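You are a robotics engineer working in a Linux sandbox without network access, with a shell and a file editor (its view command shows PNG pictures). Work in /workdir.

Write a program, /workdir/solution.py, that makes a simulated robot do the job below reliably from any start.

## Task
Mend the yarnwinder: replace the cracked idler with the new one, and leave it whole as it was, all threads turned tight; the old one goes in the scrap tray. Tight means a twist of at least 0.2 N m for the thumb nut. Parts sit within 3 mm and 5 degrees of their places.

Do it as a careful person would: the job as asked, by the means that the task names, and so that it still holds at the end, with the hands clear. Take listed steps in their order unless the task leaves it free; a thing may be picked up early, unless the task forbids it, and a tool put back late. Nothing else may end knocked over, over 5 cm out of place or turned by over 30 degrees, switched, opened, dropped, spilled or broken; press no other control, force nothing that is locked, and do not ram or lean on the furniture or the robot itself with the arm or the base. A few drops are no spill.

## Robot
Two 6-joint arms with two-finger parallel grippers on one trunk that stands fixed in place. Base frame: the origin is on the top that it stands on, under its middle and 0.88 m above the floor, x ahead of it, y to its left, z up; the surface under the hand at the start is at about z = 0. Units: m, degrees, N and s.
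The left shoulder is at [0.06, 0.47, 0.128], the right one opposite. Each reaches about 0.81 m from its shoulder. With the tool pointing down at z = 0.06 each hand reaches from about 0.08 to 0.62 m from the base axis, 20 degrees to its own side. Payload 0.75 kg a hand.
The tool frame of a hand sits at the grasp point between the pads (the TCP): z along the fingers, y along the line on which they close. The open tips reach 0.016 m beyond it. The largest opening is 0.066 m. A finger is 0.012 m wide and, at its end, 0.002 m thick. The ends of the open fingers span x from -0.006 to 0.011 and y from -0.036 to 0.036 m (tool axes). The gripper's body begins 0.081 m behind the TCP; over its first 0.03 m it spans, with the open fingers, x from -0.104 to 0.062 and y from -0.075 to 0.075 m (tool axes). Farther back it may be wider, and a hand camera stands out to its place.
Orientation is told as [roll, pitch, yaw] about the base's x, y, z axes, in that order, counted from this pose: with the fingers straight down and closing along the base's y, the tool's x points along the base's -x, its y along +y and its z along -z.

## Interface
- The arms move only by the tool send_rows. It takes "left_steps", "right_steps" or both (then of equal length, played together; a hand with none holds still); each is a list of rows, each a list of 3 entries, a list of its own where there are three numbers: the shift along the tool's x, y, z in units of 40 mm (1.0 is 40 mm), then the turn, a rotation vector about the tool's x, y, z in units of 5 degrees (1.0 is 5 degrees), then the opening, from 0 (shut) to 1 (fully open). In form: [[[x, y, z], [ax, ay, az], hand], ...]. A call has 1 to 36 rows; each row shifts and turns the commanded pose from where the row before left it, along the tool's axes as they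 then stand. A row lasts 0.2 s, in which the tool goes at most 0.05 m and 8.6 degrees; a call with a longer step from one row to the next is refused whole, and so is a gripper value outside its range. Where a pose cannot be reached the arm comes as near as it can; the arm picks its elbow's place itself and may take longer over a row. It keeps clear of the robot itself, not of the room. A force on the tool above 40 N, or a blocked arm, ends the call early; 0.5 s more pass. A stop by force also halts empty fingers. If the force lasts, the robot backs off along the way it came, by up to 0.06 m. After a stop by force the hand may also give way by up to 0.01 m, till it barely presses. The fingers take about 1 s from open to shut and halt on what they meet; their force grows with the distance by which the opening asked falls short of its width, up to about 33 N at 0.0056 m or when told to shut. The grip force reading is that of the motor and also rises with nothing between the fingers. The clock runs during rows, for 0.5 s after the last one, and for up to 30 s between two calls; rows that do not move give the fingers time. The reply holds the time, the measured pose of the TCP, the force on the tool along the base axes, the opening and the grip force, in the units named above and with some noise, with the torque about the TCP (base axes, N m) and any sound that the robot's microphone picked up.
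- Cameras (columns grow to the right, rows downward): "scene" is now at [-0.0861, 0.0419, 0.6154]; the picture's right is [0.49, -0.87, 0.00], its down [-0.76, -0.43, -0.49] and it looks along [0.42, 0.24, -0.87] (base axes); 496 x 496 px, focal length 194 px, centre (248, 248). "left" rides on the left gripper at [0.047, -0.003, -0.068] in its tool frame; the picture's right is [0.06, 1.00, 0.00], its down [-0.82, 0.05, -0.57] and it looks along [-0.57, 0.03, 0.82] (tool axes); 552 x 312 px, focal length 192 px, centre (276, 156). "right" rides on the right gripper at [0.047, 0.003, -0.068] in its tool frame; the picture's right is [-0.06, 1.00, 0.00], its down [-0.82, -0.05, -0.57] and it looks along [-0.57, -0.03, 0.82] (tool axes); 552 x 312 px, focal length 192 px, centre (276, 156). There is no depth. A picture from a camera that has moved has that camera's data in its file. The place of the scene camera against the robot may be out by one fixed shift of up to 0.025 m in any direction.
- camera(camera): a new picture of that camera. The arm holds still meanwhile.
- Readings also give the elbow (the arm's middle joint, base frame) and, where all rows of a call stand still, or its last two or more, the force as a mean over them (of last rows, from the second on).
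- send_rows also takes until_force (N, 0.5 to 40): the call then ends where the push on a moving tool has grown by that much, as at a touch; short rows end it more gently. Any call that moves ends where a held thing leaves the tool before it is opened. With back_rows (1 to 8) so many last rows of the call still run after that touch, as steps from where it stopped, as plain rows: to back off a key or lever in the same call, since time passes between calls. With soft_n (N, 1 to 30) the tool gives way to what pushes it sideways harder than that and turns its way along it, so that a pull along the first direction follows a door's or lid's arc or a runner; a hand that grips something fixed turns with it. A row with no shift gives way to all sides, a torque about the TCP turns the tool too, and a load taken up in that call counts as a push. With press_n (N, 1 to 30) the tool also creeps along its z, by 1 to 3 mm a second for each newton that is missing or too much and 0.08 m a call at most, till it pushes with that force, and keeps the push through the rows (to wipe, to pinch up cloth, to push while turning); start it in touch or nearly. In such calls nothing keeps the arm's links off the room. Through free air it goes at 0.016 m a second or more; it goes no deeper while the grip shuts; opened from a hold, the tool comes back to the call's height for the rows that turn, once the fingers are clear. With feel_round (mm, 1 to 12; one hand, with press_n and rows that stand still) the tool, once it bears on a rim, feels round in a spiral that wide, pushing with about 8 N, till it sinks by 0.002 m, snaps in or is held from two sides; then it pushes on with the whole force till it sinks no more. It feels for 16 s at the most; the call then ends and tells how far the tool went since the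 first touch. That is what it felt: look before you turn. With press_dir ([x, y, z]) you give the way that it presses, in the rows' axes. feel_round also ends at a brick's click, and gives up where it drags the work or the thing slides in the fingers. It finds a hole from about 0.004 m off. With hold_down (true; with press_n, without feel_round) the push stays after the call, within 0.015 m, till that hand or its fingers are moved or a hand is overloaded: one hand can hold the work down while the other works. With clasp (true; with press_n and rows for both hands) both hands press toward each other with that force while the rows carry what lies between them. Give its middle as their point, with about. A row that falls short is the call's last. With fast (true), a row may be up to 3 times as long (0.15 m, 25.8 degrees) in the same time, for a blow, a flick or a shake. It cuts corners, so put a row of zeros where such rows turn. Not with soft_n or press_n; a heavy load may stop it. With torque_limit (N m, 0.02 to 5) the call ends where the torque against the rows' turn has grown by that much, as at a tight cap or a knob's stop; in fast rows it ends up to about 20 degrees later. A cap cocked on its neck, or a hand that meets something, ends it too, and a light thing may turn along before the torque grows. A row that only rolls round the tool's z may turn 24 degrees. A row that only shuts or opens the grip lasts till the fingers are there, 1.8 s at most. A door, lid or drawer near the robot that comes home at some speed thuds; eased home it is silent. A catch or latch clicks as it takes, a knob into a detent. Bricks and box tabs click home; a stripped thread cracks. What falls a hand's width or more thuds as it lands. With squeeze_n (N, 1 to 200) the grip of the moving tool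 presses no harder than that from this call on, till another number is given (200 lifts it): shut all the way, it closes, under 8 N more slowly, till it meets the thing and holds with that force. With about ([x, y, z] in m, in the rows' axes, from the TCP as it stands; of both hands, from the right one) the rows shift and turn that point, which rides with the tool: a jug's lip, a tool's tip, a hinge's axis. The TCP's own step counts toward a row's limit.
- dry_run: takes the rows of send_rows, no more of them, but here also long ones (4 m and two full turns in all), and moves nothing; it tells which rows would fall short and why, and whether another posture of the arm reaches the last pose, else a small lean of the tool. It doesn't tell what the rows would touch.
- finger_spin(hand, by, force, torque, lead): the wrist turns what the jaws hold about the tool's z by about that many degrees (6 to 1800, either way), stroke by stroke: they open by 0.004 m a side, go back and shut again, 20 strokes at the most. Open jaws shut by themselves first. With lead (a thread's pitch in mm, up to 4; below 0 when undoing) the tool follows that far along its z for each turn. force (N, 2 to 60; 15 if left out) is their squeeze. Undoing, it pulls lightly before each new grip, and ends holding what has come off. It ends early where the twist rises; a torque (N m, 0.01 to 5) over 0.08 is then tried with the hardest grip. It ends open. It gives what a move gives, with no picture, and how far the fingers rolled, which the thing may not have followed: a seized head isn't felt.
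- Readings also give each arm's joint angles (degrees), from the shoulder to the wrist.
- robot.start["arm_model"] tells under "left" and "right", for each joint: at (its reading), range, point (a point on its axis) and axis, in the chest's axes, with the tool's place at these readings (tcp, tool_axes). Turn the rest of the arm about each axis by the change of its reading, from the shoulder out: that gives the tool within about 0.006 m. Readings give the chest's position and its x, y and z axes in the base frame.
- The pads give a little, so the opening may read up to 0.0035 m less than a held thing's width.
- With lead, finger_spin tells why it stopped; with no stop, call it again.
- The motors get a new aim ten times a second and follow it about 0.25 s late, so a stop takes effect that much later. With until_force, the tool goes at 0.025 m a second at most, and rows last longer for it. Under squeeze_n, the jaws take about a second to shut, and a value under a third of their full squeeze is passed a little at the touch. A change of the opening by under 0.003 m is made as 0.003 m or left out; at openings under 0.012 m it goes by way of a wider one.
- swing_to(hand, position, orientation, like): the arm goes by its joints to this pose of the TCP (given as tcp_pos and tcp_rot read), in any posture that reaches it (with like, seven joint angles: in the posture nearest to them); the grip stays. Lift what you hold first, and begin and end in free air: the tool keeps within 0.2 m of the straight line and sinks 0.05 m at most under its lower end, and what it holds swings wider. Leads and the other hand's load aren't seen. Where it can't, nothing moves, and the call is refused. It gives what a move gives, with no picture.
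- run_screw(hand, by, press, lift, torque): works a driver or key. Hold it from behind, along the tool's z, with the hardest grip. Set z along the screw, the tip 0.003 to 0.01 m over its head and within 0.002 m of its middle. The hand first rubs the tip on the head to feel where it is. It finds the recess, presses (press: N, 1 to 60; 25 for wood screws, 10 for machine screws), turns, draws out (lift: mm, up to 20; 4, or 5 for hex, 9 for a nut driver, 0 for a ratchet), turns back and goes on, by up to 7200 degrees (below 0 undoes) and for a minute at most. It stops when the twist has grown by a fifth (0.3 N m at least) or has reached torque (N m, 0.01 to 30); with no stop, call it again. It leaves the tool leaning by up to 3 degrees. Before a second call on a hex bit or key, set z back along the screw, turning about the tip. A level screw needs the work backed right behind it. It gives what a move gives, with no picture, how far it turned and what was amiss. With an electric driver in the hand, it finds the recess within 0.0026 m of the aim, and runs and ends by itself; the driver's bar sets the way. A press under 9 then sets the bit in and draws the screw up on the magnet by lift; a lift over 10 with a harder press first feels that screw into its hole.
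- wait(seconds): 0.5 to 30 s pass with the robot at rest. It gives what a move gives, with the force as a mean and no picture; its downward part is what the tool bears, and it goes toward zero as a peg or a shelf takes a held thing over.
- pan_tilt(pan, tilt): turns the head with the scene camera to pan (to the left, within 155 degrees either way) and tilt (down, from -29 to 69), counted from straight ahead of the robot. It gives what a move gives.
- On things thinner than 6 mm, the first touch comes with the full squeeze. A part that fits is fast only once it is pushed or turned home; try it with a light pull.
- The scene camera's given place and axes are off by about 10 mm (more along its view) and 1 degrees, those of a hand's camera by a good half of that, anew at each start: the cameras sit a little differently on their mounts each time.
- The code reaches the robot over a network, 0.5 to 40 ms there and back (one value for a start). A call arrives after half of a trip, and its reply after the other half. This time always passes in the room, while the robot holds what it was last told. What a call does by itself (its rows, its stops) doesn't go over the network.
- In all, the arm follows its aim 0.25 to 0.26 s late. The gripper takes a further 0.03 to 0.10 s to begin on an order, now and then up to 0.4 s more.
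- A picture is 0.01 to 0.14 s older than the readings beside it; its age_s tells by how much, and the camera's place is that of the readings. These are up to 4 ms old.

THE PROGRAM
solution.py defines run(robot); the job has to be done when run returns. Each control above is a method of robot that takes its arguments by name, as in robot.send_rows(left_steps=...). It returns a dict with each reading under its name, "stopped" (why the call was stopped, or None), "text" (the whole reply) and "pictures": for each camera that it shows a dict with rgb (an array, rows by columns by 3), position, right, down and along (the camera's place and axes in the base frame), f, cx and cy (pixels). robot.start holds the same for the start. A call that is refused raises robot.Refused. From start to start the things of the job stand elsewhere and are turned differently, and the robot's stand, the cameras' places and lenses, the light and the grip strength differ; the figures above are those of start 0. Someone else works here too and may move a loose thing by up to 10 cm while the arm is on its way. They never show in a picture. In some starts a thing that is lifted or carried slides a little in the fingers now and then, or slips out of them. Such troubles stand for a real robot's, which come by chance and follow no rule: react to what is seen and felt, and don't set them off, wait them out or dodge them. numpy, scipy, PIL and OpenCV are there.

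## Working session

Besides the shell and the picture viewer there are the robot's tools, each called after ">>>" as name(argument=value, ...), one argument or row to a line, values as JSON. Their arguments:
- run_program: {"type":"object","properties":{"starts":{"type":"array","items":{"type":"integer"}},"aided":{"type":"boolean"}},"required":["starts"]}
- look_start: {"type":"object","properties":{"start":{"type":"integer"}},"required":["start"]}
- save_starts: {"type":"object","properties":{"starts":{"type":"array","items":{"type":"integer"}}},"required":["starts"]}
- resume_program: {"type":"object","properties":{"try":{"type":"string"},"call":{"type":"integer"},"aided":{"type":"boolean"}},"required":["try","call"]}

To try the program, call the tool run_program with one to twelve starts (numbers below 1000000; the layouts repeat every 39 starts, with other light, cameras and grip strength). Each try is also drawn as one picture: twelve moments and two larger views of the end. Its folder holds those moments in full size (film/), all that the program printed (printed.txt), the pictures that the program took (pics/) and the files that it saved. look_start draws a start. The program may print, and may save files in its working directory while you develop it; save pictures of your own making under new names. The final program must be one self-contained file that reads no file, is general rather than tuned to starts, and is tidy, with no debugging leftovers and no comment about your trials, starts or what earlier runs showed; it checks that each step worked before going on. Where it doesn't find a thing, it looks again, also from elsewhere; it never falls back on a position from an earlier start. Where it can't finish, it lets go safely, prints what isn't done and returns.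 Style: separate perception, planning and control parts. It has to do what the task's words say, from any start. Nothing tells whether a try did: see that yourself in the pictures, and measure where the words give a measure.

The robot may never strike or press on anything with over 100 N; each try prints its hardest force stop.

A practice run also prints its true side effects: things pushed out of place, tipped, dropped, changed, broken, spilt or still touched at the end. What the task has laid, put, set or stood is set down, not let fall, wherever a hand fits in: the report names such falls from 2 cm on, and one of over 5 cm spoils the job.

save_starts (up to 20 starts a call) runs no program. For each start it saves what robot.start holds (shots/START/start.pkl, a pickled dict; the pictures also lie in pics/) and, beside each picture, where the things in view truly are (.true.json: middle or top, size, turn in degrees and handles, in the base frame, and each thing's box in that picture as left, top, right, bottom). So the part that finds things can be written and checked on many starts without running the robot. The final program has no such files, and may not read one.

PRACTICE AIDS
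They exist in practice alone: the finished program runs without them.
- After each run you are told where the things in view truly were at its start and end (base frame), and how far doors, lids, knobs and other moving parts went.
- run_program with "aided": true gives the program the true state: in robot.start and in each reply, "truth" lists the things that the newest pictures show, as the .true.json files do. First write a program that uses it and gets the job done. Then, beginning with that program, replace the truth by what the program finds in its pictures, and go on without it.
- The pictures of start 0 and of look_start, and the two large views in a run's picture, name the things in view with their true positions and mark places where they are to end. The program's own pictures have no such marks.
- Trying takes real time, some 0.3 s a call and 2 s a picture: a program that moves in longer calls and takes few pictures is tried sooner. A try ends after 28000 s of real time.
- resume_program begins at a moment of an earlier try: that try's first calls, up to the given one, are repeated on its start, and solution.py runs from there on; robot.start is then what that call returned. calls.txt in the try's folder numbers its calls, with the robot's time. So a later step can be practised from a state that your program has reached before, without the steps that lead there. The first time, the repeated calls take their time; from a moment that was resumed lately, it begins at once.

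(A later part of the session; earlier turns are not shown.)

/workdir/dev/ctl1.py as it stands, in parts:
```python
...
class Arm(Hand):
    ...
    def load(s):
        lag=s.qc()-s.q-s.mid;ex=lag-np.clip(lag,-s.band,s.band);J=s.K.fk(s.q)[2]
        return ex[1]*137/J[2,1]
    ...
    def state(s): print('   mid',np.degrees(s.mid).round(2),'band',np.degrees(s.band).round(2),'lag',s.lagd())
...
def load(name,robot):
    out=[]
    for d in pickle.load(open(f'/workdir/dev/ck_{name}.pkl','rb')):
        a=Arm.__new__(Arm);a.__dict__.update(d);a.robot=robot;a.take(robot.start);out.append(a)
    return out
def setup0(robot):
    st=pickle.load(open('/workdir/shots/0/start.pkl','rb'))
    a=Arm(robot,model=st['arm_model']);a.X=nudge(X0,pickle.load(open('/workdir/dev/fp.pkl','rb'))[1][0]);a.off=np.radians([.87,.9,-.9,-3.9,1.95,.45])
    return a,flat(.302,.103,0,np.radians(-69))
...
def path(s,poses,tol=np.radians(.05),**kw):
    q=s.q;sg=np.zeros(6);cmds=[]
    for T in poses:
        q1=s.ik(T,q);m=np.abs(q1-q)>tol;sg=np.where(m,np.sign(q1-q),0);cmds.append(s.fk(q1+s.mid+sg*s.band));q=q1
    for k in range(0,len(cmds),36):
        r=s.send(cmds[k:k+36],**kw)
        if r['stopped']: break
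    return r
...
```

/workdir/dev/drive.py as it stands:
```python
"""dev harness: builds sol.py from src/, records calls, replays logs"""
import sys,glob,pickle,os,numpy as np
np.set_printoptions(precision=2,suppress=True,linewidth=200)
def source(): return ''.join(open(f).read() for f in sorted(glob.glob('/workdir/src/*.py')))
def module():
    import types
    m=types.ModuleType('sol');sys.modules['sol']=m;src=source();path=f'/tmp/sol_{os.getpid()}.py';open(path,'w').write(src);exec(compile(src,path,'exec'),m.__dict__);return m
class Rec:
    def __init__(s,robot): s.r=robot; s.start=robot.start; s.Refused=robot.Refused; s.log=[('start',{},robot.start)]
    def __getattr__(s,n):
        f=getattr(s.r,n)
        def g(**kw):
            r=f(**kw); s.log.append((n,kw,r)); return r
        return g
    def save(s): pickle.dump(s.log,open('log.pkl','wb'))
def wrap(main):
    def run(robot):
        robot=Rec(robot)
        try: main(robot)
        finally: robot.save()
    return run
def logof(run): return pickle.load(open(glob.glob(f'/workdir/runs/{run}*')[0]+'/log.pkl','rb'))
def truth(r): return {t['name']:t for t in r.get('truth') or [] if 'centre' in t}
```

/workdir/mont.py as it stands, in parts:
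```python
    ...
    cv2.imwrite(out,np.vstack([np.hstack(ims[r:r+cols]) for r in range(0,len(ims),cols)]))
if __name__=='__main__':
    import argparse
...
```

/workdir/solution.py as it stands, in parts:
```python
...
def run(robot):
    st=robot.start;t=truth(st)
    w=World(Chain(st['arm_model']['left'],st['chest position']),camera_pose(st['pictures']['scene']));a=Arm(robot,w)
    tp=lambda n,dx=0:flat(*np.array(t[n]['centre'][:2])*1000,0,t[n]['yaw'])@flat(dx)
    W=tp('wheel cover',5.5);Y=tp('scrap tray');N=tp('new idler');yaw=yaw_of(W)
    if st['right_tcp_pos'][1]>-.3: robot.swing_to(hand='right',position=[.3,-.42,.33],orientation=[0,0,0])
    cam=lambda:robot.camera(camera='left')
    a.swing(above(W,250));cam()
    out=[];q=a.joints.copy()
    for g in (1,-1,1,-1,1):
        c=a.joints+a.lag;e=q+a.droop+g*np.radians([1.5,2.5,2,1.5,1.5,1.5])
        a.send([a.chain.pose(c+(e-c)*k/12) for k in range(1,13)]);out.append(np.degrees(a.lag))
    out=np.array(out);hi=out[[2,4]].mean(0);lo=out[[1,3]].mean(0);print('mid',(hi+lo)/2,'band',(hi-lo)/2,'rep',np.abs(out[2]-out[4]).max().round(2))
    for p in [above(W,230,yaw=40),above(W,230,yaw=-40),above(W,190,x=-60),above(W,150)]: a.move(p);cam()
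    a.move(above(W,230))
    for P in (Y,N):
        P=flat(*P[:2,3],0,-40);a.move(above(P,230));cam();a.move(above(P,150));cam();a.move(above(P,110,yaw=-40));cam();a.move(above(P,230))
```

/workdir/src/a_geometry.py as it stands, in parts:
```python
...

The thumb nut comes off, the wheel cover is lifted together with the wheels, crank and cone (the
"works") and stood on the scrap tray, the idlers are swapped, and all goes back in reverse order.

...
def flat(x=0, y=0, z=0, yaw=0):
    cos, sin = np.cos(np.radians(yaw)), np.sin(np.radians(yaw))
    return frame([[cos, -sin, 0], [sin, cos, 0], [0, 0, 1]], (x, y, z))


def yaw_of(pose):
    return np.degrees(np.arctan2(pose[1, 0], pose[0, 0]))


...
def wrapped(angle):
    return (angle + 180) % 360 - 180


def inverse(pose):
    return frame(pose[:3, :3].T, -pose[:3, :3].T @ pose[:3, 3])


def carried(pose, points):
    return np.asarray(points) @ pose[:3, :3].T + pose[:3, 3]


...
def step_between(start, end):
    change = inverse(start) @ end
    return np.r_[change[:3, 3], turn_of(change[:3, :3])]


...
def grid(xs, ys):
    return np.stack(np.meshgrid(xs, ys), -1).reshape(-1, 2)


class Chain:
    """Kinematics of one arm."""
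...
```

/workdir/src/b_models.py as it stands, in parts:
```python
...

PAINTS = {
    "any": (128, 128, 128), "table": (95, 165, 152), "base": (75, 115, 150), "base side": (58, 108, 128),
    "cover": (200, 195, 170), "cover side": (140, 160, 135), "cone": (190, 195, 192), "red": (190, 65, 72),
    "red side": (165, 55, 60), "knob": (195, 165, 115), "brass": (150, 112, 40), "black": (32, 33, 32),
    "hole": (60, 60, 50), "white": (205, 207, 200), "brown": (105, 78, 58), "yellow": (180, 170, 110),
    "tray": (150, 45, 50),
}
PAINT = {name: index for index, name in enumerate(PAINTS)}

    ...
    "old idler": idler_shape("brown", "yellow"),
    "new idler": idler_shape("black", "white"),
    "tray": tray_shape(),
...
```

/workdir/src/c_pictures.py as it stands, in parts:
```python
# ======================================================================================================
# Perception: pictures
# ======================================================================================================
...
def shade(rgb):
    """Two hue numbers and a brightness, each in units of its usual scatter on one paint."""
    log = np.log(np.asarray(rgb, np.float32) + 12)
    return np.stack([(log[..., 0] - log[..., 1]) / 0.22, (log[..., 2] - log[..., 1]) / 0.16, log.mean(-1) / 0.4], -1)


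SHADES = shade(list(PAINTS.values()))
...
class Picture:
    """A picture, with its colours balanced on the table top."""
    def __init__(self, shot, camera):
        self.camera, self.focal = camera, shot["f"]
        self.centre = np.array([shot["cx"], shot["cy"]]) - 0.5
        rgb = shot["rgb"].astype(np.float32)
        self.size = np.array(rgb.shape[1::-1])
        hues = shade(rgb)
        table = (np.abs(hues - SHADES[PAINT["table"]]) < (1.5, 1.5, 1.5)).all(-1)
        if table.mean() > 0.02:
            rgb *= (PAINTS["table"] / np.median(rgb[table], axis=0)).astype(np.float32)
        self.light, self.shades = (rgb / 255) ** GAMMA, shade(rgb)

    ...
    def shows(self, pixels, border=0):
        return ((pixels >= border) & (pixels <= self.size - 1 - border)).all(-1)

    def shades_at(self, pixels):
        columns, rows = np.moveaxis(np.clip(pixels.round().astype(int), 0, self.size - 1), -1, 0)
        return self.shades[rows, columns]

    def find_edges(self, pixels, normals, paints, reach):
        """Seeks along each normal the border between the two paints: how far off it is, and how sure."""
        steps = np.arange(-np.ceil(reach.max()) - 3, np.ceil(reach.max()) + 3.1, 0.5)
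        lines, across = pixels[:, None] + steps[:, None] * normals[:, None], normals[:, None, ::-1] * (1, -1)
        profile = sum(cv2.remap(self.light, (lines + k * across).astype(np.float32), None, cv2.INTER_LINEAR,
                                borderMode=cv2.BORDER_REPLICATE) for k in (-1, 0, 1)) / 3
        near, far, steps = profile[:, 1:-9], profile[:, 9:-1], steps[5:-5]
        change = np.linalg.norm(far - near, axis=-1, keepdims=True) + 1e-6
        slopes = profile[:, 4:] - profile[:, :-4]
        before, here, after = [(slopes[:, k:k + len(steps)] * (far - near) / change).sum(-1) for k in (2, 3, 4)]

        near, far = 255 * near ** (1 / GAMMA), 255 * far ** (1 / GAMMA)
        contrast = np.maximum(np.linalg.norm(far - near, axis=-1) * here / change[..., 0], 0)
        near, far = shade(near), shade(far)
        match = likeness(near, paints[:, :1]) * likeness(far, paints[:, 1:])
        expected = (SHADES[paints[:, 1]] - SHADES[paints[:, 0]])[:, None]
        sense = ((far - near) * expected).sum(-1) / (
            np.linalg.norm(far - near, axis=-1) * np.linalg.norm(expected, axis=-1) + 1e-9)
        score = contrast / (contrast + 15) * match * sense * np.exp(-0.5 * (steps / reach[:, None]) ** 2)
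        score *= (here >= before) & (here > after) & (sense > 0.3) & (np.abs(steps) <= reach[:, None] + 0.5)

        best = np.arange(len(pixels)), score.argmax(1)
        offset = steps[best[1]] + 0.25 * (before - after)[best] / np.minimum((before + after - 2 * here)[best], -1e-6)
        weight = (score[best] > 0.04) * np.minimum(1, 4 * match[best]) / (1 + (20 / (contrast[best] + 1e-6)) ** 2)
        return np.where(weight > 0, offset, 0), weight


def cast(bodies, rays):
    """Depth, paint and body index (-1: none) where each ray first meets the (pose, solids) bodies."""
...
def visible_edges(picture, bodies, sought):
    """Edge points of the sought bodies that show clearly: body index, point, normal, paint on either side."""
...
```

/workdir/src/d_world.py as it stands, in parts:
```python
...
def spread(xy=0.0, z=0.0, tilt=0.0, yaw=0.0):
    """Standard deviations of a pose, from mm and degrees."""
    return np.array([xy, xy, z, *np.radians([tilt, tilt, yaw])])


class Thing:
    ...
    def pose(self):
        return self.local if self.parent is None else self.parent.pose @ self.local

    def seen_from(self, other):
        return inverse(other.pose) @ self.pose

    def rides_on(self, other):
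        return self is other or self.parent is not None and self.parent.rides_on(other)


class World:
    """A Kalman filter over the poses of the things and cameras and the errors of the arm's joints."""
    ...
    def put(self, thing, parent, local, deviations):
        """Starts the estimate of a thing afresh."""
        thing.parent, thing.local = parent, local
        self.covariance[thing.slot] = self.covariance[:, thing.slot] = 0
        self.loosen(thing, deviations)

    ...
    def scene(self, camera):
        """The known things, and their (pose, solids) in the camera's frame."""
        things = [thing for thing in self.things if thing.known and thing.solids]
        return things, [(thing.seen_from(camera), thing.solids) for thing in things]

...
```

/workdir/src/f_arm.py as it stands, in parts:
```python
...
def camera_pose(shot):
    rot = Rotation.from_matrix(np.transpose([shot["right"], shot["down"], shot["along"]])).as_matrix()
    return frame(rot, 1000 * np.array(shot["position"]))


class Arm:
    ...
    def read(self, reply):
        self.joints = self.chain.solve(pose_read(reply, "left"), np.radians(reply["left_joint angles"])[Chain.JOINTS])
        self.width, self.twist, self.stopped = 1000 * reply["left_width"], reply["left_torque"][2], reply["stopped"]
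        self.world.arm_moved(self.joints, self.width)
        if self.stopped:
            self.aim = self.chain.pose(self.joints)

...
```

```bash
cd /workdir; python3 - <<'EOF'
import re
p='src/d_world.py';s=open(p).read()
s=s.rstrip('\n')+'''

    def appearance(self, picture, thing, pose=None):
        """Points of the thing, its riders and the table around it, as the camera should see them, with their paints.

        Given a pose, the thing is taken to stand there, and nothing else to hide it.
        """
        eye = picture.camera.pose
        things, bodies = self.scene(picture.camera)
        if pose is not None:
            things = [other for other in things if other.rides_on(thing)]
            bodies = [(inverse(eye) @ pose @ other.seen_from(thing), other.solids) for other in things]
        own = np.array([other.rides_on(thing) for other in things] + [False])
        corners = picture.pixels(np.vstack([carried(place, solid.corners) for (place, solids), mine in zip(bodies, own)
                                            for solid in solids if mine]))
        low, high = np.clip([corners.min(0), corners.max(0)], -picture.size / 2, 1.5 * picture.size)
        step = max(np.sqrt(np.prod(high - low)) / 26, 0.5)
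        columns, rows = [np.arange(start - 3 * step, end + 3 * step, step) for start, end in zip(low, high)]
        rays = picture.rays(grid(columns, rows))
        depth, paints, index = cast(bodies, rays)
        rays = rays @ eye[:3, :3].T
        around = cv2.dilate(own[index].reshape(len(rows), -1).astype(np.uint8), np.ones((5, 5))).ravel() > 0
        keep = (own[index] | around & (index < 0) & (rays[:, 2] < 0)) & (paints != PAINT["any"])
        depth = np.where(index < 0, -eye[2, 3] / np.minimum(rays[:, 2], -1e-6), depth)
        return eye[:3, 3] + (rays * depth[:, None])[keep], paints[keep]

    def agreement(self, picture, thing):
        """How well the colours agree, from 0 to 1, with the thing's being where it is thought to be."""
        points, paints = self.appearance(picture, thing)
        inside = picture.shows(picture.pixels(carried(inverse(picture.camera.pose), points)))
        return picture.match(points[None, inside], paints[inside])[0] if inside.sum() > 20 else 0.0

    def scan(self, picture, thing, centre, reach, step, yaws):
        """The best (score, pose) for the thing within reach of centre, at any of these yaws."""
        shifts = grid(*[np.arange(-reach, reach + 1e-6, step)] * 2)
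        shifts, best = np.c_[shifts, np.zeros(len(shifts))], (0.0, flat(*centre))
        for yaw in yaws:
            points, paints = self.appearance(picture, thing, flat(*centre, yaw=yaw))
            if len(points) > 20:
                scores = picture.match(points + shifts[:, None], paints)
                if scores.max() > best[0]:
                    best = scores.max(), flat(*(centre + shifts[scores.argmax(), :2]), yaw=yaw)
        return best

    def search(self, picture, thing, centres, yaws):
        """The likeliest (score, pose) pairs for a thing on the table within 60 mm of any of the centres."""
        rough = [self.scan(picture, thing, centre, 60, 4 if len(yaws) == 1 else 7.5, yaws) for centre in centres]
        rough.sort(key=lambda found: -found[0])
        turns = [0] if len(yaws) == 1 else np.arange(-9, 10, 3)
        fine = [self.scan(picture, thing, pose[:2, 3], 9, 1.5, yaw_of(pose) + np.array(turns)) for _, pose in rough[:4]]
        return sorted(fine, key=lambda found: -found[0])


'''
open(p,'w').write(s)
p='src/c_pictures.py';s=open(p).read()
s=s.replace('''    def find_edges(self''','''    def match(self, points, paints):
        """Scores each row of points by how well the picture has their paints; rare paints count for more."""
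        if len(paints) > 300:
            points, paints = points[:, ::2], paints[::2]
        pixels = self.pixels(carried(inverse(self.camera.pose), points))
        scores = np.exp(-0.5 * ((self.shades_at(pixels) - SHADES[paints]) ** 2).sum(-1))
        weights = 1 / np.sqrt(np.bincount(paints)[paints])
        return np.where(self.shows(pixels), scores, 0.2) @ weights / weights.sum()

    def find_edges(self''')
open(p,'w').write(s)
EOF
cat >> dev/drive.py <<'EOF'
def overlay(S,w,pic,scale=2):
    import cv2
    im=cv2.resize(np.clip(255*pic.light**(1/2.2),0,255).astype(np.uint8)[:,:,::-1],None,fx=scale,fy=scale,interpolation=cv2.INTER_CUBIC)
    things,bodies=w.scene(pic.camera);idx,P,n,pa=S.visible_edges(pic,bodies,range(len(things)));uv=pic.pixels(P)
    off,wt=pic.find_edges(uv,n,pa,np.full(len(uv),2.5))
    for u,o,k,nn in zip(uv,off,wt,n):
        a=((u+.5)*scale).astype(int);cv2.circle(im,(int(a[0]),int(a[1])),1,(255,0,255) if k<=.2 else (0,255,255) if abs(o)<.6 else (0,0,255),-1)
    return np.ascontiguousarray(im[::-1,::-1]) if pic.camera is w.camera else im
def sheet(ims,cols,out='/workdir/v/a.png'):
    import cv2
    h=max(i.shape[0] for i in ims);wd=max(i.shape[1] for i in ims);ims=[cv2.copyMakeBorder(i,0,h-i.shape[0],0,wd-i.shape[1],0) for i in ims]
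    while len(ims)%cols: ims.append(ims[0]*0)
    cv2.imwrite(out,np.vstack([np.hstack(ims[r:r+cols]) for r in range(0,len(ims),cols)]))
def assemble(S,w,W):
    w.put(w.base,None,W,S.spread(30,0.1,0.05,10));w.put(w.cover,w.base,np.eye(4),S.spread(.3,.1,.1,.3))
    w.put(w.crank,w.cover,S.flat(S.DRIVE_X),S.spread(.4,.2,.5,2));w.put(w.cone,w.cover,S.flat(S.SPINDLE_X),S.spread(.4,.2,.5))
    w.put(w.nut,w.base,S.flat(z=55),S.spread(.1,.2));w.put(w.old,w.base,S.flat(z=27),S.spread(.1))
def tpose(S,t,dx=0): return S.flat(*np.array(t['centre'][:2])*1000,0,t['yaw'])@S.flat(dx)
EOF
cat > t1.py <<'EOF'
import sys,time,json; sys.path.insert(0,'dev')
from drive import *
S=module()
for k in range(int(sys.argv[1]),int(sys.argv[2])):
    st=pickle.load(open(f'shots/{k}/start.pkl','rb'));t={x['name']:x for x in json.load(open(f'shots/{k}/pics/000_scene.true.json'))['things'] if 'centre' in x}
    w=S.World(S.Chain(st['arm_model']['left'],st['chest position']),S.camera_pose(st['pictures']['scene']))
    pic=S.Picture(st['pictures']['scene'],w.head);assemble(S,w,np.eye(4));w.put(w.tray,None,np.eye(4),S.spread());w.put(w.new,None,np.eye(4),S.spread())
    C=S.grid(np.arange(120,481,120),np.arange(-60,541,120));out=f'{k:2d}';t0=time.time()
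    for th,T,yaws in ((w.base,tpose(S,t['wheel cover'],5.5),range(0,360,15)),(w.tray,tpose(S,t['scrap tray']),range(0,180,15)),(w.new,tpose(S,t['new idler']),[0])):
        f=w.search(pic,th,C,list(yaws));s,P=f[0];d=P[:2,3]-T[:2,3]
        other=[s for s,Q in f if np.linalg.norm(Q[:2,3]-T[:2,3])>60]
        out+=f" | {s:.2f} ({max(other+[0]):.2f}) {d[0]:4.0f} {d[1]:4.0f} {((S.yaw_of(P)-S.yaw_of(T)+90)%180-90)*(len(yaws)>1):3.0f}"
    print(out,round(time.time()-t0,1),flush=True)
EOF
(python3 t1.py 0 20 > /tmp/a.txt &  python3 t1.py 20 40 > /tmp/b.txt; wait); cat /tmp/a.txt /tmp/b.txt
```

```text
 0 | 0.57 (0.00)   22    1  -3 | 0.44 (0.44) -176 -332 -29 | 0.57 (0.38)   25   -1   0 11.4
 1 | 0.63 (0.40)    2   15   2 | 0.44 (0.44) -277 -402 -29 | 0.51 (0.45)    2   20   0 10.9
 2 | 0.57 (0.00)    2  -24  -2 | 0.44 (0.44) -244   35 -22 | 0.56 (0.40)    4  -24   0 10.7
 3 | 0.63 (0.42)   -8   -6   1 | 0.44 (0.44) -286 -398  64 | 0.58 (0.41)  -10  -14   0 10.0
 4 | 0.67 (0.00)    0  -17  -1 | 0.44 (0.44) -104 -321 -23 | 0.56 (0.37)    2  -25   0 10.1
 5 | 0.64 (0.41)   -1   12  -1 | 0.44 (0.44) -248 -455 -12 | 0.57 (0.41)   -2   14   0 10.1
 6 | 0.68 (0.44)  -16   -1   2 | 0.44 (0.44) -262 -420 -36 | 0.59 (0.41)  -24   -2   0 10.4
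 7 | 0.61 (0.00)    5    2  -1 | 0.44 (0.44) -244 -445  59 | 0.59 (0.41)    7    2  -0 10.2
 8 | 0.64 (0.41)   -1   -1  -2 | 0.44 (0.44) -245 -464  -9 | 0.57 (0.45)   -0   -4   0 10.4
 9 | 0.58 (0.39)  -18  -13  -3 | 0.43 (0.43) -296  -19 -78 | 0.50 (0.37)  -14  -16  -0 10.0
10 | 0.63 (0.00)   -2    1  -2 | 0.44 (0.44) -265  -86 -89 | 0.58 (0.41)   -6   -1   0 10.0
11 | 0.56 (0.41)   -9  -11  -1 | 0.44 (0.44) -262   36 -26 | 0.60 (0.43)  -10  -14   0 10.1
12 | 0.61 (0.00)  -19   16   0 | 0.44 (0.44) -285 -382  43 | 0.63 (0.38)  -28   16   0 10.3
13 | 0.63 (0.40)   -9    2  -1 | 0.44 (0.44) -284  -56  89 | 0.55 (0.41)  -12   -2   0 10.2
14 | 0.65 (0.47)  -13  -22   0 | 0.44 (0.44) -276 -399 -21 | 0.66 (0.41)  -16  -22  -0 10.3
15 | 0.60 (0.41)    4   11  -1 | 0.44 (0.44) -254  -44  73 | 0.57 (0.39)    2    3   0 10.5
16 | 0.64 (0.42)  -13   23  -1 | 0.44 (0.44) -295 -415 -40 | 0.57 (0.41)  -12   24   0 10.5
17 | 0.59 (0.40)    1  -10   1 | 0.44 (0.44) -216 -440 -30 | 0.57 (0.43)   -1  -12   0 10.2
18 | 0.61 (0.41)    2  -17   0 | 0.44 (0.44) -232   -9 -27 | 0.54 (0.43)   -6  -18   0 10.3
19 | 0.62 (0.00)  -10  -12   0 | 0.44 (0.44) -291 -433  54 | 0.60 (0.41)  -11  -22   0 10.4
20 | 0.58 (0.00)   -8    6  -1 | 0.44 (0.44) -296 -424  69 | 0.54 (0.37)   -2    5   0 11.4
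21 | 0.60 (0.42)   15   10  -2 | 0.44 (0.44) -286 -190  87 | 0.57 (0.43)   18   10   0 10.5
22 | 0.59 (0.42)   -3   15  -1 | 0.44 (0.44) -234   -6  43 | 0.58 (0.41)   -6    3  -0 10.2
23 | 0.61 (0.41)   19    1   2 | 0.44 (0.44) -246    5 -45 | 0.60 (0.41)   16    6   0 9.6
24 | 0.67 (0.40)    4  -11  -2 | 0.44 (0.44) -220 -442 -37 | 0.56 (0.42)    0  -14  -0 9.4
25 | 0.64 (0.00)   -4    7   1 | 0.44 (0.44) -286 -483  81 | 0.53 (0.40)   -5    2  -0 9.4
26 | 0.61 (0.38)   -9   15   1 | 0.45 (0.45) -260 -426 -37 | 0.59 (0.39)  -12   18  -0 10.2
27 | 0.58 (0.39)  -18   -3   1 | 0.44 (0.44) -288  -64  57 | 0.56 (0.36)  -22   -2  -0 10.1
28 | 0.62 (0.42)    4   -2  -1 | 0.44 (0.44) -266 -384  69 | 0.59 (0.40)    4   -2  -0 10.5
29 | 0.56 (0.38)  -14    7  -0 | 0.44 (0.44) -252    0  61 | 0.52 (0.41)  -19    2   0 10.3
30 | 0.61 (0.39)   11    2   1 | 0.44 (0.44) -286  -67 -25 | 0.55 (0.44)   10  -10   0 10.5
31 | 0.65 (0.00)   -4   -6  -1 | 0.44 (0.44) -257   -8 -24 | 0.60 (0.43)   -6    2  -0 10.4
32 | 0.57 (0.00)    7    4  -2 | 0.44 (0.44) -282  -76  81 | 0.52 (0.36)    2    6  -0 10.4
33 | 0.61 (0.39)   -8   -2   3 | 0.44 (0.44) -244 -100 -23 | 0.57 (0.40)  -10   -2   0 10.4
34 | 0.64 (0.00)    9   -3  -3 | 0.44 (0.44) -267 -399  22 | 0.53 (0.41)    4   -3  -0 10.4
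35 | 0.60 (0.38)   -8    2   0 | 0.44 (0.44) -280   11  47 | 0.55 (0.45)  -12    1  -0 10.5
36 | 0.62 (0.41)   21    3  -0 | 0.44 (0.44) -234   23 -29 | 0.57 (0.43)   22    7  -0 10.5
37 | 0.65 (0.00)  -20   -5  -0 | 0.44 (0.44) -274  -22 -26 | 0.60 (0.40)  -18  -10  -0 10.1
38 | 0.59 (0.00)    8   -8  -2 | 0.44 (0.44) -255 -434  47 | 0.63 (0.42)    8  -13   0 10.2
39 | 0.59 (0.00)  -11   -5   3 | 0.44 (0.44) -273 -140  55 | 0.60 (0.37)  -12  -10   0 10.1
```

```bash
cd /workdir; cat > t2.py <<'EOF'
import sys,time,json; sys.path.insert(0,'dev')
from drive import *
import cv2
S=module()
def stats(w,pic,acc):
    things,bodies=w.scene(pic.camera);g=1 if pic.camera is w.head else 3
    px=S.grid(np.arange(0,pic.size[0],g),np.arange(0,pic.size[1],g));d,pa,ix=S.cast(bodies,pic.rays(px));H=len(np.arange(0,pic.size[1],g));pa=pa.reshape(H,-1).astype(np.uint8)
    pure=cv2.erode(pa,np.ones((3,3)))==cv2.dilate(pa,np.ones((3,3))) if g==3 else pa>=0
    near=cv2.dilate((ix>0).reshape(H,-1).astype(np.uint8),np.ones((9,9)))>0
    rgb=255*pic.light[::g,::g]**(1/2.2)
    for n,i in S.PAINT.items():
        m=pure&(pa==i)&near
        if m.sum()>3: acc.setdefault((pic.camera.name,n),[]).append(rgb[m][np.random.permutation(m.sum())[:60]])
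def process(run,acc=None,views=None,verbose=True):
    log=logof(run);st=log[0][2];t=truth(st)
    w=S.World(S.Chain(st['arm_model']['left'],st['chest position']),S.camera_pose(st['pictures']['scene']));a=S.Arm(type('R',(),dict(start=st))(),w)
    W=tpose(S,t['wheel cover'],5.5);Y=tpose(S,t['scrap tray']);N=tpose(S,t['new idler'])
    pic=S.Picture(st['pictures']['left'],w.camera);sh=w.fit(pic,[w.hand],(25,16,12,8,5,3,2,2));out=f'{run} fing {sh[w.hand]:.2f}'
    assemble(S,w,W);w.put(w.tray,None,Y,S.spread(6,.1,.05,2));w.put(w.new,None,N,S.spread(6,.1,.05));k=0;ims=[]
    for n,kw,r in log[1:]:
        if n!='camera': a.read(r);continue
        pic=S.Picture(r['pictures']['left'],w.camera);old=w.hand.pose
        if k==0:
            s,P=w.search(pic,w.base,[W[:2,3]],list(range(0,360,15)))[0];w.put(w.base,None,P,S.spread(30,.1,.05,10));out+=f' find {s:.2f}'
        sub=[w.base,w.cover,w.crank,w.cone,w.nut] if k<5 else [w.tray] if k<8 else [w.new]
        before=sub[0].seen_from(w.hand)
        sh=w.fit(pic,sub+[w.hand]*(k<5));d=S.step_between(before,sub[0].seen_from(w.hand))
        out+=f' |{np.linalg.norm(d[:3]):.1f} {sh[sub[0]]:.2f} {w.agreement(pic,sub[0]):.2f}';k+=1
        if acc is not None: stats(w,pic,acc)
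        if views is not None: views.append((pic,[(x.name,x.seen_from(w.camera),x.solids) for x in w.scene(w.camera)[0]],[x.name for x in sub]))
        ims.append(overlay(S,w,pic,1.4))
    pic=S.Picture(st['pictures']['scene'],w.head);s,P=w.search(pic,w.base,[W[:2,3]],list(range(0,360,15)))[0]
    w.head.local=S.flat(*(w.base.pose-P)[:2,3])@w.head.local;sh=w.fit(pic,[w.base,w.cover,w.tray,w.new],(4,3,2,2));ims.append(overlay(S,w,pic,2)[300:737,250:1023])
    if acc is not None: stats(w,pic,acc)
    if verbose: print(out);print('    err',*[np.r_[(th.pose-T)[:2,3],S.wrapped(S.yaw_of(th.pose)-S.yaw_of(T))].round(1) for th,T in ((w.base,W),(w.tray,Y),(w.new,N))],np.degrees(w.bias).round(1),S.step_between(S.CAMERA_MOUNT,w.camera.local)*[1,1,1,57,57,57])
    return ims
RUNS=[f'027_start{k}/' for k in (1,5,9,14,22,27,31,36)]
if __name__=='__main__':
    acc={};views=[]
    for run in RUNS:
        ims=process(run[:-1]+'' if 0 else run.rstrip('/'),acc,views)
        if run==RUNS[1]: sheet([ims[i] for i in (0,4,6,7,9,11)],2)
    for (c,n),v in sorted(acc.items(),key=lambda x:x[0][::-1]):
        v=np.vstack(v);sh=S.shade(v);print(c,n,len(v),np.median(v,0).round(),(np.percentile(sh,84,axis=0)-np.percentile(sh,16,axis=0))/2)
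EOF
sed -i "s#glob.glob(f'/workdir/runs/{run}\*')\[0\]#sorted(glob.glob(f'/workdir/runs/{run}*'))[0]#" dev/drive.py; time python3 t2.py
```

```text
027_start1 fing 0.90 find 0.49 |2.1 0.96 0.63 |1.9 0.93 0.64 |2.2 0.95 0.62 |2.4 0.89 0.63 |1.3 0.92 0.63 |8.4 0.94 0.47 |0.9 0.94 0.52 |0.8 0.95 0.42 |5.7 1.00 0.69 |1.1 0.91 0.71 |0.8 0.90 0.72
    err [ 1.9 -4.1  0.1] [ 2.4 -3.3 -0.2] [ 0.7 -2.4 -0. ] [-0.8 -0.1 -0.1  1.5  0.2  1.1] [ 4.18  2.06 12.02  0.56  0.09  0.4 ]
027_start5 fing 0.90 find 0.51 |2.9 0.95 0.67 |1.5 0.92 0.68 |2.6 0.88 0.66 |2.4 0.88 0.68 |1.4 0.95 0.66 |10.6 1.00 0.47 |0.4 0.70 0.51 |1.0 0.92 0.44 |7.2 1.00 0.65 |1.1 1.00 0.68 |0.7 0.97 0.66
    err [ 4.7 -0.  -0.5] [ 5.3  0.1 -0. ] [ 4.3  0.5 -0. ] [ 0.2 -0.  -0.3 -1.6 -0.4 -4.6] [-3.27  0.24 -7.45  0.13 -0.07 -0.29]
027_start9 fing 0.91 find 0.45 |14.2 0.66 0.53 |1.6 0.63 0.48 |2.5 0.59 0.54 |1.9 0.44 0.44 |0.5 0.51 0.50 |7.4 0.37 0.28 |1.0 0.38 0.32 |0.5 0.27 0.34 |1.8 0.16 0.33 |0.6 0.10 0.34 |0.2 0.05 0.32
    err [-13.4 -68.4  -2.1] [-0.5 -0.6 -1.6] [0.4 1.7 0. ] [-0.3  0.8 -1.4  3.8 -3.2 -0.4] [ 1.75  0.86  8.56 -0.28  0.18 -0.  ]
027_start14 fing 0.96 find 0.50 |1.6 0.94 0.65 |1.6 0.89 0.63 |2.0 0.99 0.65 |2.2 0.92 0.58 |0.2 0.93 0.63 |4.9 0.80 0.41 |1.1 0.51 0.45 |0.5 0.76 0.41 |0.4 1.00 0.68 |0.2 0.98 0.68 |1.2 0.86 0.70
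    err [ 1.7 -0.1  0.2] [-0.8  3.   0.3] [-1.4  1.  -0. ] [-0.8 -0.1  0.2 -0.1  1.2 -1. ] [ 6.24  1.13  1.18  0.96  0.38 -0.32]
027_start22 fing 0.91 find 0.46 |6.4 0.79 0.64 |1.1 0.91 0.67 |1.8 0.95 0.65 |6.6 0.87 0.66 |1.6 0.85 0.61 |17.4 1.00 0.46 |1.0 1.00 0.49 |0.9 0.80 0.47 |8.7 0.97 0.65 |2.2 0.98 0.66 |0.9 0.96 0.67
    err [12.   1.5  1.5] [8.2 5.1 1.5] [ 5.5  2.2 -0. ] [-0.5  0.6 -0.3 -3.4 -0.2  2.4] [ 1.77  6.97  1.89  0.29  0.25 -0.05]
027_start27 fing 0.92 find 0.49 |2.7 0.95 0.66 |1.4 0.83 0.66 |1.7 1.00 0.62 |4.8 0.94 0.69 |0.8 0.95 0.62 |5.1 0.92 0.47 |1.2 0.92 0.49 |0.8 0.93 0.44 |6.9 1.00 0.64 |1.6 0.97 0.70 |1.0 0.87 0.69
    err [ 3.6 -3.4  0.3] [ 2.7 -0.9  0.5] [ 0.4 -2.9 -0. ] [-1.5  0.2 -0.3  2.5  0.8  2.4] [-3.85  3.64  6.94 -0.19 -0.16  0.14]
027_start31 fing 0.91 find 0.50 |3.7 0.90 0.70 |1.6 0.93 0.71 |1.8 0.98 0.67 |4.3 0.90 0.67 |0.8 0.89 0.71 |18.1 0.82 0.44 |0.7 0.53 0.48 |0.7 0.78 0.39 |10.5 0.99 0.65 |1.0 0.96 0.69 |0.7 0.92 0.71
    err [ 8.1 -1.6  0.2] [8.3 2.2 0.2] [ 7.   0.3 -0. ] [-0.1 -0.   0.3 -1.5 -1.8  0.8] [ 0.24 -2.02  3.52  0.48  0.41 -0.4 ]
027_start36 fing 0.97 find 0.43 |4.5 0.64 0.43 |1.1 0.59 0.50 |2.1 0.77 0.45 |5.0 0.47 0.40 |1.9 0.68 0.46 |15.8 1.00 0.45 |0.6 0.98 0.49 |1.3 0.90 0.44 |5.8 1.00 0.63 |1.2 1.00 0.68 |0.6 0.97 0.69
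    err [  37.1  -33.2 -179.8] [4.2 0.2 0.4] [ 2.3 -0.4 -0. ] [-0.8  0.2 -0.4 -0.3  0.9  2.8] [ 0.48 -3.47  0.72  0.17  0.2   0.14]
camera any 969 [38. 52. 44.] [0.63 0.69 1.17]
head any 436 [81. 95. 91.] [0.95 1.44 0.69]
camera base 4920 [ 59.  89. 103.] [0.2  0.15 0.56]
head base 480 [ 57.  88. 101.] [0.15 0.32 0.51]
camera base side 1839 [41. 76. 87.] [0.35 0.15 0.29]
head base side 480 [46. 84. 92.] [0.31 0.38 0.35]
camera black 3263 [33. 42. 38.] [0.35 0.17 0.47]
head black 480 [43. 53. 48.] [0.83 0.2  2.02]
camera brass 454 [83. 72. 30.] [0.09 0.2  0.43]
head brass 406 [85. 76. 37.] [0.18 0.91 0.35]
camera brown 113 [46. 46. 35.] [0.98 1.19 0.54]
head brown 142 [51. 55. 50.] [0.32 0.51 0.99]
camera cone 3474 [141. 161. 145.] [0.13 0.15 0.45]
head cone 480 [153. 171. 154.] [0.1  0.1  0.38]
camera cover 4024 [164. 175. 146.] [0.09 0.09 0.31]
head cover 480 [164. 174. 145.] [0.11 0.16 0.28]
camera cover side 124 [121. 138. 110.] [0.11 0.11 0.13]
head cover side 479 [133. 150. 131.] [0.15 0.22 0.38]
camera hole 4 [44. 51. 49.] [0.04 0.03 0.04]
head hole 83 [91. 99. 78.] [0.37 0.85 1.28]
camera knob 1014 [142. 141.  98.] [0.25 0.65 0.65]
head knob 419 [130. 143. 106.] [0.92 0.66 0.62]
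camera red 2214 [160.  70.  68.] [0.55 0.12 0.19]
head red 476 [141.  67.  64.] [1.46 0.29 0.52]
camera red side 570 [93. 44. 38.] [0.89 0.22 0.48]
head red side 387 [107.  61.  52.] [1.39 0.36 0.97]
camera table 5280 [ 82. 141. 130.] [0.32 0.06 0.43]
head table 480 [ 85. 144. 133.] [0.43 0.1  0.44]
camera tray 3901 [108.  52.  50.] [0.77 0.16 0.63]
head tray 480 [105.  65.  62.] [2.37 0.23 0.88]
camera white 1721 [195. 216. 201.] [0.08 0.07 0.75]
head white 469 [192. 216. 202.] [0.66 0.1  0.56]
real	0m15.083s
user	0m21.413s
sys	0m0.488s
```

View /workdir/v/a.png

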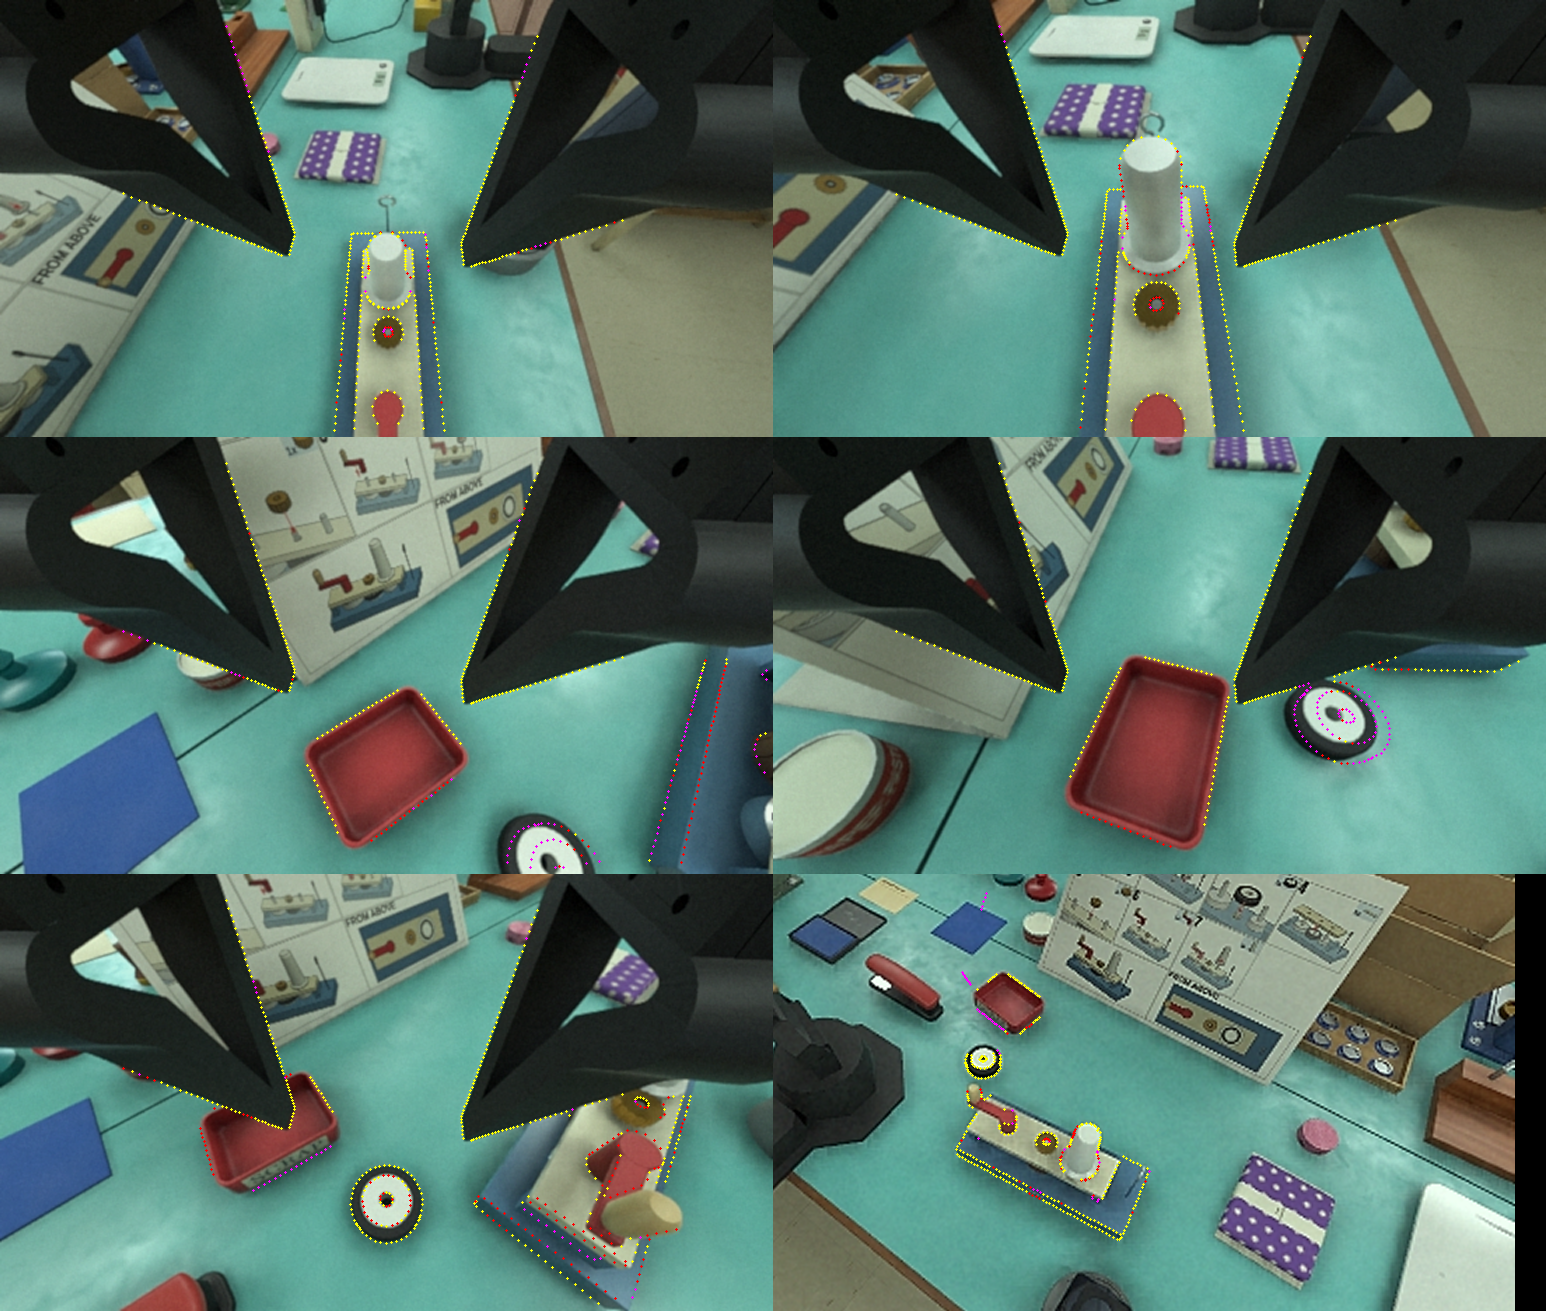

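```bash
cd /workdir; python3 - <<'EOF'
p='src/b_models.py';s=open(p).read()
a=s.index('PAINTS = {');b=s.index('PAINT = {')
s=s[:a]+'''PAINTS = {
    "any": (128, 128, 128), "table": (95, 165, 152), "base": (64, 100, 118), "base side": (46, 84, 96),
    "cover": (168, 178, 148), "cover side": (126, 143, 116), "cone": (150, 170, 152), "red": (160, 68, 66),
    "red side": (105, 48, 42), "knob": (150, 145, 100), "brass": (100, 84, 32), "black": (34, 42, 38),
    "hole": (62, 68, 54), "white": (195, 216, 201), "brown": (90, 76, 54), "yellow": (160, 162, 100),
    "tray": (112, 52, 50),
}
'''+s[b:]
open(p,'w').write(s)
p='src/c_pictures.py';s=open(p).read()
s=s.replace('''np.float32) + 12)''','''np.float32) + 25)''').replace('/ 0.22, (log[..., 2] - log[..., 1]) / 0.16, log.mean(-1) / 0.4]','/ 0.17, (log[..., 2] - log[..., 1]) / 0.09, log.mean(-1) / 0.35]')
s=s.replace('''        hues = shade(rgb)
        table = (np.abs(hues - SHADES[PAINT["table"]]) < (1.5, 1.5, 1.5)).all(-1)
''','''        table = (np.abs(shade(rgb) - SHADES[PAINT["table"]]) < (1.6, 2.2, 1.5)).all(-1)
''')
open(p,'w').write(s)
EOF
cat > t3.py <<'EOF'
from t2 import *
from scipy.spatial.transform import Rotation as Rot
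acc={};views=[]
for run in RUNS: process(run.rstrip('/'),acc,views,verbose=True)
st0=pickle.load(open('shots/0/start.pkl','rb'))
def old_run(run,state,picks,cam=None):
    log=logof(run);w=S.World(S.Chain(st0['arm_model']['left'],st0['chest position']),np.eye(4));a=S.Arm(type('R',(),dict(start=st0))(),w)
    w.fit(S.Picture(st0['pictures']['left'],w.camera),[w.hand],(25,16,12,8,5,3,2,2));w.bias=np.radians([.8,.7,-.8,-3.9,2,.45]);w.covariance[w.hand.slot,w.hand.slot]=np.eye(6)*np.radians(.4)**2;k=0;ims=[];a.read(log[0][2])
    for n,kw,r in log[1:]:
        if 'clock' in r: a.read(r)
        if n!='camera' or kw['camera']!='left': continue
        k+=1
        if k-1 not in picks: continue
        t=truth(r);sub=state(w,t,k-1);pic=S.Picture(r['pictures']['left'],w.camera);sh=w.fit(pic,sub);stats(w,pic,acc)
        views.append((pic,[(x.name,x.seen_from(w.camera),x.solids) for x in w.scene(w.camera)[0]],[x.name for x in sub]));ims.append(overlay(S,w,pic,1.4))
    return ims
def at(t,n,h): return S.flat(*np.array(t[n]['centre'])*1000-(0,0,h))
def s20(w,t,k):
    w.put(w.base,None,S.flat(301.6,103.9,0,-69),S.spread(.5,.1,.05,.3))
    if k<6: w.put(w.old,w.base,S.flat(z=27),S.spread(.3));return [w.base,w.old]
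    w.put(w.old,None,S.flat(133,53),S.spread(1));return [w.base]
def s24(w,t,k):
    w.put(w.base,None,S.flat(301.6,103.9,0,-69),S.spread(.5,.1,.05,.3));w.put(w.new,None,at(t,'new idler',8),S.spread(1.5,.1 if k<5 else 1,.1 if k<5 else 1));w.put(w.old,None,S.flat(133,53),S.spread(2));return [w.base,w.new]+[w.old]*(k>6)
def s25(w,t,k):
    assemble(S,w,tpose(S,t['wheel cover'],5.5));w.put(w.base,None,w.base.local,S.spread(.7,.1,.05,.3));w.put(w.nut,None,at(t,'thumb nut',7),S.spread(1.5,.1 if k<3 else 1,.1 if k<3 else 1))
    return [w.nut,w.base,w.cover,w.crank,w.cone]
i1=old_run('020',s20,range(3,11));i2=old_run('024',s24,range(0,16));i3=old_run('025',s25,range(0,12))
sheet([i1[2],i1[5],i2[2],i2[10],i3[1],i3[9]],2)
for (c,n),v in sorted(acc.items(),key=lambda x:x[0][::-1]):
    v=np.vstack(v);sh=S.shade(v)
    if c=='camera': print(n,len(v),np.median(v,0).round(),(np.percentile(sh,84,axis=0)-np.percentile(sh,16,axis=0))/2)
for pic,_,_ in views: pic.camera=None
pickle.dump([(p.__dict__,[(n,T,s if n=='hand' else None) for n,T,s in b],sub) for p,b,sub in views],open('/tmp/views.pkl','wb'))
EOF
time python3 t3.py | grep -v '^027'
```

```text
    err [ 2.  -4.   0.2] [ 2.6 -3.3 -0.2] [ 0.8 -2.4 -0. ] [-0.9 -0.1 -0.1  1.5  0.1  1.1] [ 4.18  2.06 12.02  0.57  0.08  0.4 ]
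    err [ 4.7  0.2 -0.5] [5.2 0.  0.1] [ 4.2  0.6 -0. ] [ 0.1 -0.1 -0.3 -1.5 -0.4 -4.6] [-3.28  0.24 -7.44  0.13 -0.07 -0.29]
    err [-18.8 -78.9 178.2] [-1.1 -1.3 -1.7] [-1.4  2.1  0. ] [-0.3  0.6 -1.2  4.  -3.1 -0.1] [ 1.74  0.84  8.57 -0.29  0.18 -0.01]
    err [1.4 0.2 0.2] [-1.   2.8  0.4] [-1.7  1.  -0. ] [-0.8 -0.2  0.3 -0.1  1.2 -1. ] [ 6.23  1.15  1.19  0.97  0.38 -0.32]
    err [12.   1.7  1.5] [8.1 5.2 1.5] [ 5.5  2.3 -0. ] [-0.5  0.6 -0.2 -3.4 -0.2  2.4] [ 1.77  6.98  1.89  0.3   0.25 -0.05]
    err [ 3.9 -3.2  0.3] [ 2.9 -0.7  0.5] [ 0.6 -2.8 -0. ] [-1.6  0.2 -0.3  2.5  0.8  2.4] [-3.85  3.64  6.95 -0.18 -0.16  0.14]
    err [ 7.9 -1.5  0.2] [8.6 1.8 0.3] [ 7.   0.3 -0. ] [-0.2 -0.   0.3 -1.5 -1.8  0.8] [ 0.24 -2.01  3.53  0.49  0.4  -0.4 ]
    err [ 6.8 -1.3  0.6] [5.8 0.9 0.9] [ 3.8 -0.1 -0. ] [-1.   0.4 -0.6 -0.3  1.   3. ] [ 0.44 -3.39  0.7   0.24  0.23  0.14]
any 1555 [43. 64. 57.] [0.69 0.99 1.17]
base 7082 [ 63.  93. 108.] [0.23 0.24 0.66]
base side 2988 [40. 73. 86.] [0.27 0.5  0.27]
black 5242 [33. 41. 37.] [0.38 0.32 0.45]
brass 1233 [91. 78. 33.] [0.12 0.25 0.46]
brown 1231 [80. 68. 48.] [0.3  0.29 0.67]
cone 4118 [140. 157. 140.] [0.13 0.2  0.51]
cover 4544 [161. 172. 143.] [0.11 0.11 0.33]
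cover side 121 [120. 137. 109.] [0.1  0.17 0.14]
hole 185 [45. 51. 40.] [0.77 2.6  0.49]
knob 999 [133. 138.  93.] [0.21 0.35 0.67]
red 2857 [158.  68.  66.] [0.35 0.11 0.31]
red side 631 [90. 42. 37.] [0.37 0.26 0.35]
table 7440 [ 82. 142. 131.] [0.31 0.11 0.46]
tray 3936 [107.  51.  49.] [0.85 0.23 0.6 ]
white 2683 [191. 212. 195.] [0.11 0.12 0.28]
yellow 975 [176. 176. 119.] [0.04 0.15 0.09]
real	0m19.955s
user	0m29.194s
sys	0m1.381s
```

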